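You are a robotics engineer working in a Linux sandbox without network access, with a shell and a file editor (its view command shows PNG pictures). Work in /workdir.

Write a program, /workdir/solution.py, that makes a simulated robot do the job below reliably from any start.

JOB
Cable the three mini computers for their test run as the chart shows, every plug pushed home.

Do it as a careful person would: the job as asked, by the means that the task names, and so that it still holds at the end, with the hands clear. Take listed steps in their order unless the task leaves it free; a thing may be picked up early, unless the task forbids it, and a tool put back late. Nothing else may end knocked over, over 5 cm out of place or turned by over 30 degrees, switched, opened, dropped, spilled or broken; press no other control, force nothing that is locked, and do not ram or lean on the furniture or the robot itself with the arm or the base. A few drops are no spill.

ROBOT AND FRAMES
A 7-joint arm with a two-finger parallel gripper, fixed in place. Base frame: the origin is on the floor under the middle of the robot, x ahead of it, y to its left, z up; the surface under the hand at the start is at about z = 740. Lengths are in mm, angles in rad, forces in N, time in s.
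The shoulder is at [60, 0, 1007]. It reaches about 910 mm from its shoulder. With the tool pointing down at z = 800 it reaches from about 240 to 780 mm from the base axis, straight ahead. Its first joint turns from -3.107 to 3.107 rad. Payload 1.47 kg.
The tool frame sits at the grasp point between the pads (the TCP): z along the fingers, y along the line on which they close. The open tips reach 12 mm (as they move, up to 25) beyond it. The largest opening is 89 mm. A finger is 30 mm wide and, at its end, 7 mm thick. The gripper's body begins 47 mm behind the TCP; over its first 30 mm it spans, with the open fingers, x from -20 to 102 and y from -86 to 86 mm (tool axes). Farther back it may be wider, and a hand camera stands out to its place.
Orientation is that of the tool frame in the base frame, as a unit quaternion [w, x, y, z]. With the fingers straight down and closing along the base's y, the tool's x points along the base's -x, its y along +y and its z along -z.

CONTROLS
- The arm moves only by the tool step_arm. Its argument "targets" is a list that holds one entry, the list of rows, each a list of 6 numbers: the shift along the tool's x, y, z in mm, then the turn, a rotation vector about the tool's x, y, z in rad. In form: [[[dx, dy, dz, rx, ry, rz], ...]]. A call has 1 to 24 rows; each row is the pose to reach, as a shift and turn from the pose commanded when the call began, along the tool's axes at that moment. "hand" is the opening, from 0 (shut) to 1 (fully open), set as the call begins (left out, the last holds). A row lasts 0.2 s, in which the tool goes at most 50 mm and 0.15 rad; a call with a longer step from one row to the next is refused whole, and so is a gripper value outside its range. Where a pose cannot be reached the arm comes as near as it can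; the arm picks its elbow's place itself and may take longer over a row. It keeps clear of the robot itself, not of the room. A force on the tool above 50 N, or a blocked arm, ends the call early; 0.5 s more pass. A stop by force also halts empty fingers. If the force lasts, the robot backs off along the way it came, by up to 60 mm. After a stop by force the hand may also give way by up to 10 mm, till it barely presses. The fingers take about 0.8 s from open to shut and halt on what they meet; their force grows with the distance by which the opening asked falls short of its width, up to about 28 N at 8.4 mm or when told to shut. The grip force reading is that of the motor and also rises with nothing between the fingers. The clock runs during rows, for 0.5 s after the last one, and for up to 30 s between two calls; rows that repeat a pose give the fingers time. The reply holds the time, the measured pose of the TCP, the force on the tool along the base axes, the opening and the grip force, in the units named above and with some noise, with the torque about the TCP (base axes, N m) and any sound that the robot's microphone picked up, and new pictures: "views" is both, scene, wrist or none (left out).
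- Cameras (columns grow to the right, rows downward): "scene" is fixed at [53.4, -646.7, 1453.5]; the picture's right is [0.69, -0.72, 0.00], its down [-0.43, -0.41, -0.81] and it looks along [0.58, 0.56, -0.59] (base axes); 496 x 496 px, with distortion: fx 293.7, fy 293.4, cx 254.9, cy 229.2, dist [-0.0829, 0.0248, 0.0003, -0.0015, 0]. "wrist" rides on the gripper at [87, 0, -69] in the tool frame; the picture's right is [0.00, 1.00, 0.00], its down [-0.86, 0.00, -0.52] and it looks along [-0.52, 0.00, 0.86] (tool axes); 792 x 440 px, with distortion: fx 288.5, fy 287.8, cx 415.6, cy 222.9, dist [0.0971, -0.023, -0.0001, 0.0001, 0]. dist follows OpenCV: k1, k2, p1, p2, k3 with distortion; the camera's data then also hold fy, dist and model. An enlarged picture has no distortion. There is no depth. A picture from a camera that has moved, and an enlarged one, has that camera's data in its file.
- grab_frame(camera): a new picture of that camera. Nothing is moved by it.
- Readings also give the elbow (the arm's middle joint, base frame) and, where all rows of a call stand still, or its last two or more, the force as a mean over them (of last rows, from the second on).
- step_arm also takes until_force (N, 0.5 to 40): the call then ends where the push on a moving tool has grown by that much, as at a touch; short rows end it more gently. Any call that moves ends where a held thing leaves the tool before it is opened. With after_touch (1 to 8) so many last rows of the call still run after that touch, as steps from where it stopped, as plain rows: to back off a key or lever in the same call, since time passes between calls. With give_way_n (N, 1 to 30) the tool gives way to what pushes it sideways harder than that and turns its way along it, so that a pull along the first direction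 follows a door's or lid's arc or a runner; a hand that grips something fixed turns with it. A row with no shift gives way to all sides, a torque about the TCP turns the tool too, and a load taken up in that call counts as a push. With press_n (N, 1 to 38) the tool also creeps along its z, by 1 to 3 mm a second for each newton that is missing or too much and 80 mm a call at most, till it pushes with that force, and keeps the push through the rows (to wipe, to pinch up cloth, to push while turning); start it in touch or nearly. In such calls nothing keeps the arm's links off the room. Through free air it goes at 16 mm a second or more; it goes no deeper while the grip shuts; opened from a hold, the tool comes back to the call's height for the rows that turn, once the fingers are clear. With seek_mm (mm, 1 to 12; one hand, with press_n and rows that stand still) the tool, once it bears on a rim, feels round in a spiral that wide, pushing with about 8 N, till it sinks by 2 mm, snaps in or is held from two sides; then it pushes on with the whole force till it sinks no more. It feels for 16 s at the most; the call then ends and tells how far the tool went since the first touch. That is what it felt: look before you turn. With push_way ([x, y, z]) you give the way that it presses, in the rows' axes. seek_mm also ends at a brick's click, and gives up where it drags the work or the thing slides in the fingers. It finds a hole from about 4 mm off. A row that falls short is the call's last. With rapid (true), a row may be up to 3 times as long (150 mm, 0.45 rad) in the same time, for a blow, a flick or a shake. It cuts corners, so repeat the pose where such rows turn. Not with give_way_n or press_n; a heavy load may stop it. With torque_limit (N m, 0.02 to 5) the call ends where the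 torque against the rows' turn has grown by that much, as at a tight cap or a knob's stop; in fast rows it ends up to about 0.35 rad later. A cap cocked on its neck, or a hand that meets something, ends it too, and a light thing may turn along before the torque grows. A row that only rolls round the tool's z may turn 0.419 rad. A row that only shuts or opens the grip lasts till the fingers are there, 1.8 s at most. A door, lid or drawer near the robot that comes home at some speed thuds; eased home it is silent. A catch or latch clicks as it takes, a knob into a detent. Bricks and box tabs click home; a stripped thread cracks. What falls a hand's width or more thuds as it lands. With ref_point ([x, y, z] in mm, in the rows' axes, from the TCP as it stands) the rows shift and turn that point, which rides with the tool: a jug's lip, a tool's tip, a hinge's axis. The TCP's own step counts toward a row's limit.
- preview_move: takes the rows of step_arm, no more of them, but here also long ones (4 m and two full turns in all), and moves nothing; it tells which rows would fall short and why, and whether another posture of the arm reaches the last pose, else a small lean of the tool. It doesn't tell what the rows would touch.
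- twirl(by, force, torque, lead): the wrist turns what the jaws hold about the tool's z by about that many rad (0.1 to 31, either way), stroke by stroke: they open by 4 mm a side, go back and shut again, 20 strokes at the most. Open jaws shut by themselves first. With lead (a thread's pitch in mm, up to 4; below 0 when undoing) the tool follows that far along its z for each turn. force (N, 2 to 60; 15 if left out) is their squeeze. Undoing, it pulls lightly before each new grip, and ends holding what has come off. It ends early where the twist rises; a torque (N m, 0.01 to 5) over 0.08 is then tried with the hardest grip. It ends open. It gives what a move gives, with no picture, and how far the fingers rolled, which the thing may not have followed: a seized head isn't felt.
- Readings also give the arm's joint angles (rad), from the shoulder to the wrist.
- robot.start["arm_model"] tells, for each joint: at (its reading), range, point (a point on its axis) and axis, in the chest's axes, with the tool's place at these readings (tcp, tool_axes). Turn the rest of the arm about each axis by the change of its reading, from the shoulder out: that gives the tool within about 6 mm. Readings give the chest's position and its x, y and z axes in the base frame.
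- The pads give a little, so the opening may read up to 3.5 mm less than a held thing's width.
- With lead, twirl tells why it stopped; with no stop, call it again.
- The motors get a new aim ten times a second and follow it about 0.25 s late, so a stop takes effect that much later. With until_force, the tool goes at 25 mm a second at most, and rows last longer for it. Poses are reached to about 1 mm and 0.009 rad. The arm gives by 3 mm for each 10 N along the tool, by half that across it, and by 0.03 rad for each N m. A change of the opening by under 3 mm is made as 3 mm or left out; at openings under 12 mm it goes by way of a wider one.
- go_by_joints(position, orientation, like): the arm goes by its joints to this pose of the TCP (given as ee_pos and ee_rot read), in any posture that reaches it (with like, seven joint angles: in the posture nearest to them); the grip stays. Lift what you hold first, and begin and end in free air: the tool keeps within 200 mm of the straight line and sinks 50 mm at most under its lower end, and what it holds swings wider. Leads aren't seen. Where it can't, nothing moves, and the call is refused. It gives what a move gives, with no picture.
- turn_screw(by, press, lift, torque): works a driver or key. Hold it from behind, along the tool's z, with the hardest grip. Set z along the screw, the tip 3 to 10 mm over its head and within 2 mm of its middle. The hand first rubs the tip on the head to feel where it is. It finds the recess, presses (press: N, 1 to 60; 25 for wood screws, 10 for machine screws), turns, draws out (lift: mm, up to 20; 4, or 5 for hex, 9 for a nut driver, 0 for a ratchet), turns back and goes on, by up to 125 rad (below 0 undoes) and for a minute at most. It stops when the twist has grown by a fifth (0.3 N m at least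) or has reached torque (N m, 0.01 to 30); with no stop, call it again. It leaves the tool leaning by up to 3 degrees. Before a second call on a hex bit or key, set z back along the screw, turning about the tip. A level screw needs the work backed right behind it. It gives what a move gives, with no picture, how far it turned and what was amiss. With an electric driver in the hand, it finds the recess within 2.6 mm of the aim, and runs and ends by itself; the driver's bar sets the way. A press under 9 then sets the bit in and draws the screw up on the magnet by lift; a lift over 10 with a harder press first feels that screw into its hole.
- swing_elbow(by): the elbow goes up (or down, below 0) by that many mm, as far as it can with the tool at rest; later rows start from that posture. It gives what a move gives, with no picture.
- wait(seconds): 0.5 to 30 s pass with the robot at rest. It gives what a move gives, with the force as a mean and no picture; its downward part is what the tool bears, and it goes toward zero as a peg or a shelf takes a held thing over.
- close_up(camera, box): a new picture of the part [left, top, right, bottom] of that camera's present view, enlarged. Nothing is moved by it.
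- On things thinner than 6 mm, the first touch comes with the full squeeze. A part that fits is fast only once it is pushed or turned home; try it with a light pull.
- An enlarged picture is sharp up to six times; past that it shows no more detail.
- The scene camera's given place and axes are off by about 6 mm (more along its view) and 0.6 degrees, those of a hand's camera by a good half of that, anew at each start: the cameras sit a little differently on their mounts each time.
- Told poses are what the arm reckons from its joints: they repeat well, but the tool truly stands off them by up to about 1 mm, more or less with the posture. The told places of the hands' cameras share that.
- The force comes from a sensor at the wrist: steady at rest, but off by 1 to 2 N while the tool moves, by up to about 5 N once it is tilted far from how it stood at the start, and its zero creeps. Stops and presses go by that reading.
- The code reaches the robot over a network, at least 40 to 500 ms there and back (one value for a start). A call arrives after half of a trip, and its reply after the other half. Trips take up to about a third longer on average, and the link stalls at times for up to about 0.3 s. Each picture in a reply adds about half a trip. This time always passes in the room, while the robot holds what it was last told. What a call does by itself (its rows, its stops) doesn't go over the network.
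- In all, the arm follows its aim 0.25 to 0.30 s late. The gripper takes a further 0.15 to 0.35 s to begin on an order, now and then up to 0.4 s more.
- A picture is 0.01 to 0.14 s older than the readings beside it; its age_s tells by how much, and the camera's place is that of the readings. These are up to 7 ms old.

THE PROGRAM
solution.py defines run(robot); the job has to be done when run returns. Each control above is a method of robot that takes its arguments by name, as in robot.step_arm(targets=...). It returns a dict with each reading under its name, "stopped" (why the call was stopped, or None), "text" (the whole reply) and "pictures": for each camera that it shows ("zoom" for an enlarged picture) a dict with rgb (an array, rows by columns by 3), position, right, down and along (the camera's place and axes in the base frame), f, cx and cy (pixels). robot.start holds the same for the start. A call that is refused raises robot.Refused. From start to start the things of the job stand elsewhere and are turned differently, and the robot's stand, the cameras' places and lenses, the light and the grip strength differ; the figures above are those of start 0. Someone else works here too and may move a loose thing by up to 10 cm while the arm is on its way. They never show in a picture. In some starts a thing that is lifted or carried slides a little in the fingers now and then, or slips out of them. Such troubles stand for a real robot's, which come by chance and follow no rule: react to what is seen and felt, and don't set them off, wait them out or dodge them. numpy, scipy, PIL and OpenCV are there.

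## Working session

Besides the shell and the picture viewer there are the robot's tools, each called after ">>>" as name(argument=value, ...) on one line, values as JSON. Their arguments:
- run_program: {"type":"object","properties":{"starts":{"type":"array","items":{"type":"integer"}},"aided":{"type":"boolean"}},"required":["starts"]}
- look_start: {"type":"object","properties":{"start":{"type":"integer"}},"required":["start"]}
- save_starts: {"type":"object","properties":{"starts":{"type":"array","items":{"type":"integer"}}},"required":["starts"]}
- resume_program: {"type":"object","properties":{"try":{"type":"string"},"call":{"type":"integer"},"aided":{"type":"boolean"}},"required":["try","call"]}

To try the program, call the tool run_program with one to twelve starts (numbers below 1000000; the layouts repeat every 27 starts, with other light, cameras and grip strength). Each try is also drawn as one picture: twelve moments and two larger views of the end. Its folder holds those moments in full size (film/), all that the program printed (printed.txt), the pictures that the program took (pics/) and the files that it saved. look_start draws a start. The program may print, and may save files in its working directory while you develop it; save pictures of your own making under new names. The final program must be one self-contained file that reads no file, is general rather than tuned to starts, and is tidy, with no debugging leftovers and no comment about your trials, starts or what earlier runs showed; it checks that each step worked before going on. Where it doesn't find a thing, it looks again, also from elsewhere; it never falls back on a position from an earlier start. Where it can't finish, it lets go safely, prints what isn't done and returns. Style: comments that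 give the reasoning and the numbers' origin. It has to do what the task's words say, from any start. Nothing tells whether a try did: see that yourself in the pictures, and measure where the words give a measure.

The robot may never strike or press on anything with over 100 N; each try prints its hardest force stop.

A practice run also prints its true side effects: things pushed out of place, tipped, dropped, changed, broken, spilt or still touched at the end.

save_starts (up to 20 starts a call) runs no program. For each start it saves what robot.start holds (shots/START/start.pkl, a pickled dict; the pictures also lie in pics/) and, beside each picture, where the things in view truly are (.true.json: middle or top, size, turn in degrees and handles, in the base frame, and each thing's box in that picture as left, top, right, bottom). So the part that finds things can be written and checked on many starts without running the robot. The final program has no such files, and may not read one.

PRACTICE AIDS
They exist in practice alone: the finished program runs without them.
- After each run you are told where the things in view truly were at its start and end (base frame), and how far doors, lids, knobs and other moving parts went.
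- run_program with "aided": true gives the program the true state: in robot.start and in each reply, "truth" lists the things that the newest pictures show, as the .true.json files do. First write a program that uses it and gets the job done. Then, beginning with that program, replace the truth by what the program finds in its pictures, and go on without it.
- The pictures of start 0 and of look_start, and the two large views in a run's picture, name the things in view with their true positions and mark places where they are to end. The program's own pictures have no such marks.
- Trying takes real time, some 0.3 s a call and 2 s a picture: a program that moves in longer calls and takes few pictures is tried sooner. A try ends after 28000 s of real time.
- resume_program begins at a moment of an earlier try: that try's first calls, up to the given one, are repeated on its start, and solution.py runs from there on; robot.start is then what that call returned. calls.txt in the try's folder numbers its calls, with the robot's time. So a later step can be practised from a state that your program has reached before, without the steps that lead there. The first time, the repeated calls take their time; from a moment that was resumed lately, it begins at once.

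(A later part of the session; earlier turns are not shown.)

>>> run_program(starts=[301,328,355])

```text
start 301: the program ran to its end; ended at 2469 s after 853 calls; force stops 0; side effects: none; picture: runs/038_start301/film.png
truly, at the start (base frame, mm): yellow video lead middle [402.0, 275.0, 743.0]; yellow video plug middle [522.0, 321.0, 746.0], turned -78.0 degrees; yellow video plug middle [531.0, 280.0, 746.0], turned -78.0 degrees; red network lead middle [320.0, 95.0, 743.0]; red network plug middle [418.0, 165.0, 746.0], turned -64.0 degrees; red network plug middle [436.0, 128.0, 746.0], turned -64.0 degrees; green network lead middle [407.0, -5.0, 748.0]; green network plug middle [503.0, 68.0, 747.0], turned -62.0 degrees; green network plug middle [523.0, 30.0, 746.0], turned -62.0 degrees; blue network lead middle [404.0, -37.0, 746.0]; blue network plug middle [525.0, -26.0, 747.0], turned -94.0 degrees; blue network plug middle [519.0, -54.0, 747.0], turned -87.0 degrees; black power lead middle [394.0, -61.0, 746.0]; black power plug middle [503.0, -110.0, 746.0], turned -124.0 degrees; black power plug middle [478.0, -145.0, 746.0], turned -125.0 degrees; black power lead middle [462.0, -282.0, 743.0]
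truly, at the end (base frame, mm): yellow video lead middle [540.0, 141.0, 778.0]; yellow video plug middle [615.0, 325.0, 788.0], turned -89.0 degrees; yellow video plug middle [615.0, -41.0, 788.0], turned -92.0 degrees; red network lead middle [504.0, 190.0, 768.0]; red network plug middle [617.0, 248.0, 788.0], turned -90.0 degrees; red network plug middle [617.0, 121.0, 787.0], turned -90.0 degrees; green network lead middle [514.0, 102.0, 766.0]; green network plug middle [617.0, -6.0, 788.0], turned 90.0 degrees; green network plug middle [617.0, 212.0, 788.0], turned 91.0 degrees; blue network lead middle [542.0, 24.0, 763.0]; blue network plug middle [617.0, 176.0, 788.0], turned -89.0 degrees; blue network plug middle [617.0, -132.0, 788.0], turned -91.0 degrees; black power lead middle [538.0, -100.0, 765.0]; black power plug middle [615.0, 49.0, 788.0], turned -90.0 degrees; black power plug middle [615.0, -263.0, 788.0], turned -93.0 degrees; black power lead middle [515.0, -187.0, 766.0]
calls 853 clock 2469.0 press_again@100 survey_all@114 flip@145 survey_all@204 survey_all@236 survey_all@278 pull_out@290 recover@290 survey_all@322 survey_all@336 pull_out@363 press_again@413 survey_all@429 survey_all@461 survey_all@495 pull_out@504 flip@520 press_again@581 pull_out@704 survey_all@766 pull_out@807 flip@822 END snaps=14@846 black:A9,B6,C8

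start 328: the program ran to its end; ended at 3328 s after 1202 calls; force stops 0; side effects: none; picture: runs/038_start328/film.png
truly, at the start (base frame, mm): yellow video lead middle [402.0, 275.0, 743.0]; yellow video plug middle [522.0, 321.0, 746.0], turned -78.0 degrees; yellow video plug middle [531.0, 280.0, 746.0], turned -78.0 degrees; red network lead middle [320.0, 95.0, 743.0]; red network plug middle [418.0, 165.0, 746.0], turned -64.0 degrees; red network plug middle [436.0, 128.0, 746.0], turned -64.0 degrees; green network lead middle [407.0, -5.0, 748.0]; green network plug middle [503.0, 68.0, 747.0], turned -62.0 degrees; green network plug middle [523.0, 30.0, 746.0], turned -62.0 degrees; blue network lead middle [404.0, -37.0, 746.0]; blue network plug middle [525.0, -26.0, 747.0], turned -94.0 degrees; blue network plug middle [519.0, -54.0, 747.0], turned -87.0 degrees; black power lead middle [394.0, -61.0, 746.0]; black power plug middle [503.0, -110.0, 746.0], turned -124.0 degrees; black power plug middle [478.0, -145.0, 746.0], turned -125.0 degrees; black power lead middle [462.0, -282.0, 743.0]
truly, at the end (base frame, mm): yellow video lead middle [538.0, 139.0, 770.0]; yellow video plug middle [615.0, -41.0, 788.0], turned -92.0 degrees; red network lead middle [504.0, 179.0, 765.0]; red network plug middle [616.0, 248.0, 788.0], turned -89.0 degrees; red network plug middle [617.0, 121.0, 788.0], turned -88.0 degrees; green network lead middle [566.0, 74.0, 784.0]; green network plug middle [616.0, 211.0, 788.0], turned -88.0 degrees; blue network lead middle [540.0, 31.0, 765.0]; blue network plug middle [617.0, 177.0, 788.0], turned -91.0 degrees; blue network plug middle [617.0, -132.0, 788.0], turned -92.0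 degrees; black power lead middle [517.0, -197.0, 768.0]; black power plug middle [615.0, -78.0, 788.0], turned -90.0 degrees; black power plug middle [615.0, -300.0, 788.0], turned -90.0 degrees; black power lead middle [540.0, -107.0, 769.0]; black power plug middle [615.0, -263.0, 788.0], turned -92.0 degrees; black power lead middle [504.0, -268.0, 766.0]
calls 1202 clock 3328.3 press_again@106 survey_all@120 pull_out@215 take-fail@235 pull_out@235 pull_out@261 survey_all@275 pull_out@292 flip@308 pull_out@343 pull_out@363 insert-fail@382 tip@382 put_down@389 seek@413 insert-fail@416 tip@416 put_down@423 survey_all@437 pull_out@454 pull_out@469 pull_out@511 pull_out@564 pull_out@584 flip@613 pull_out@831 survey_all@845 take-fail@874 pull_out@874 take-fail@889 pick-fail@889 take-fail@908 pull_out@908 pull_out@938 survey_all@952 take-fail@967 pick-fail@967 pull_out@995 pull_out@1013 take-fail@1020 pick-fail@1020 pull_out@1038 take-fail@1049 pick-fail@1049 survey_all@1063 pull_out@1083 take-fail@1091 pick-fail@1091 pull_out@1103 take-fail@1108 pick-fail@1108 pull_out@1114 take-fail@1122 pick-fail@1122 pull_out@1137 survey_all@1151 END snaps=14@1195 black:A6,B5,C5

start 355: the program ran to its end; ended at 5182 s after 1647 calls; force stops 0; side effects: none; picture: runs/038_start355/film.png
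truly, at the start (base frame, mm): yellow video lead middle [402.0, 275.0, 743.0]; yellow video plug middle [522.0, 321.0, 746.0], turned -78.0 degrees; yellow video plug middle [531.0, 280.0, 746.0], turned -78.0 degrees; red network lead middle [320.0, 95.0, 743.0]; red network plug middle [418.0, 165.0, 746.0], turned -64.0 degrees; red network plug middle [436.0, 128.0, 746.0], turned -64.0 degrees; green network lead middle [407.0, -5.0, 748.0]; green network plug middle [503.0, 68.0, 747.0], turned -62.0 degrees; green network plug middle [523.0, 30.0, 746.0], turned -62.0 degrees; blue network lead middle [404.0, -37.0, 746.0]; blue network plug middle [525.0, -26.0, 747.0], turned -94.0 degrees; blue network plug middle [519.0, -54.0, 747.0], turned -87.0 degrees; black power lead middle [394.0, -61.0, 746.0]; black power plug middle [503.0, -110.0, 746.0], turned -124.0 degrees; black power plug middle [478.0, -145.0, 746.0], turned -125.0 degrees; black power lead middle [462.0, -282.0, 743.0]
truly, at the end (base frame, mm): yellow video lead middle [544.0, 136.0, 777.0]; yellow video plug middle [615.0, 325.0, 788.0], turned -88.0 degrees; yellow video plug middle [615.0, -42.0, 789.0], turned -90.0 degrees; red network lead middle [503.0, 186.0, 767.0]; red network plug middle [617.0, 248.0, 788.0], turned -89.0 degrees; red network plug middle [617.0, 122.0, 788.0], turned -91.0 degrees; green network lead middle [571.0, 72.0, 789.0]; green network plug middle [617.0, 211.0, 788.0], turned -88.0 degrees; green network plug middle [616.0, 97.0, 760.0], turned 0.0 degrees; blue network lead middle [558.0, 8.0, 774.0]; blue network plug middle [617.0, 175.0, 788.0], turned -88.0 degrees; blue network plug middle [617.0, -133.0, 788.0], turned -88.0 degrees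; black power lead middle [572.0, -128.0, 787.0]; black power plug middle [615.0, -76.0, 788.0], turned -96.0 degrees; black power plug middle [615.0, -298.0, 788.0], turned 86.0 degrees; black power lead middle [545.0, -112.0, 770.0]
Not done: NETWORK 2 to GREEN NET
calls 1647 clock 5182.2 press_again@78 press_again@127 survey_all@141 take-fail@161 flip@161 pick-fail@161 pull_out@260 flip@276 pull_out@319 take-fail@334 pull_out@334 take-fail@355 pull_out@355 survey_all@369 pull_out@388 pull_out@436 pull_out@481 take-fail@495 pull_out@495 flip@541 insert-fail@543 put_down@548 flip@564 survey_all@721 survey_all@755 survey_all@779 survey_all@813 pull_out@825 recover@825 survey_all@857 survey_all@891 survey_all@933 pull_out@945 recover@945 survey_all@959 survey_all@993 survey_all@1027 survey_all@1069 take-fail@1077 pull_out@1077 recover@1077 survey_all@1109 survey_all@1123 survey_all@1155 survey_all@1197 pull_out@1197 recover@1197 survey_all@1231 survey_all@1265 survey_all@1289 survey_all@1323 pull_out@1335 recover@1335 survey_all@1367 survey_all@1401 survey_all@1443 take-fail@1451 pull_out@1451 recover@1451 survey_all@1465 survey_all@1499 survey_all@1533 survey_all@1575 pull_out@1592 recover@1592 survey_all@1624 survey_all@1638 END snaps=13@1638 black:B13,C264,C5
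```

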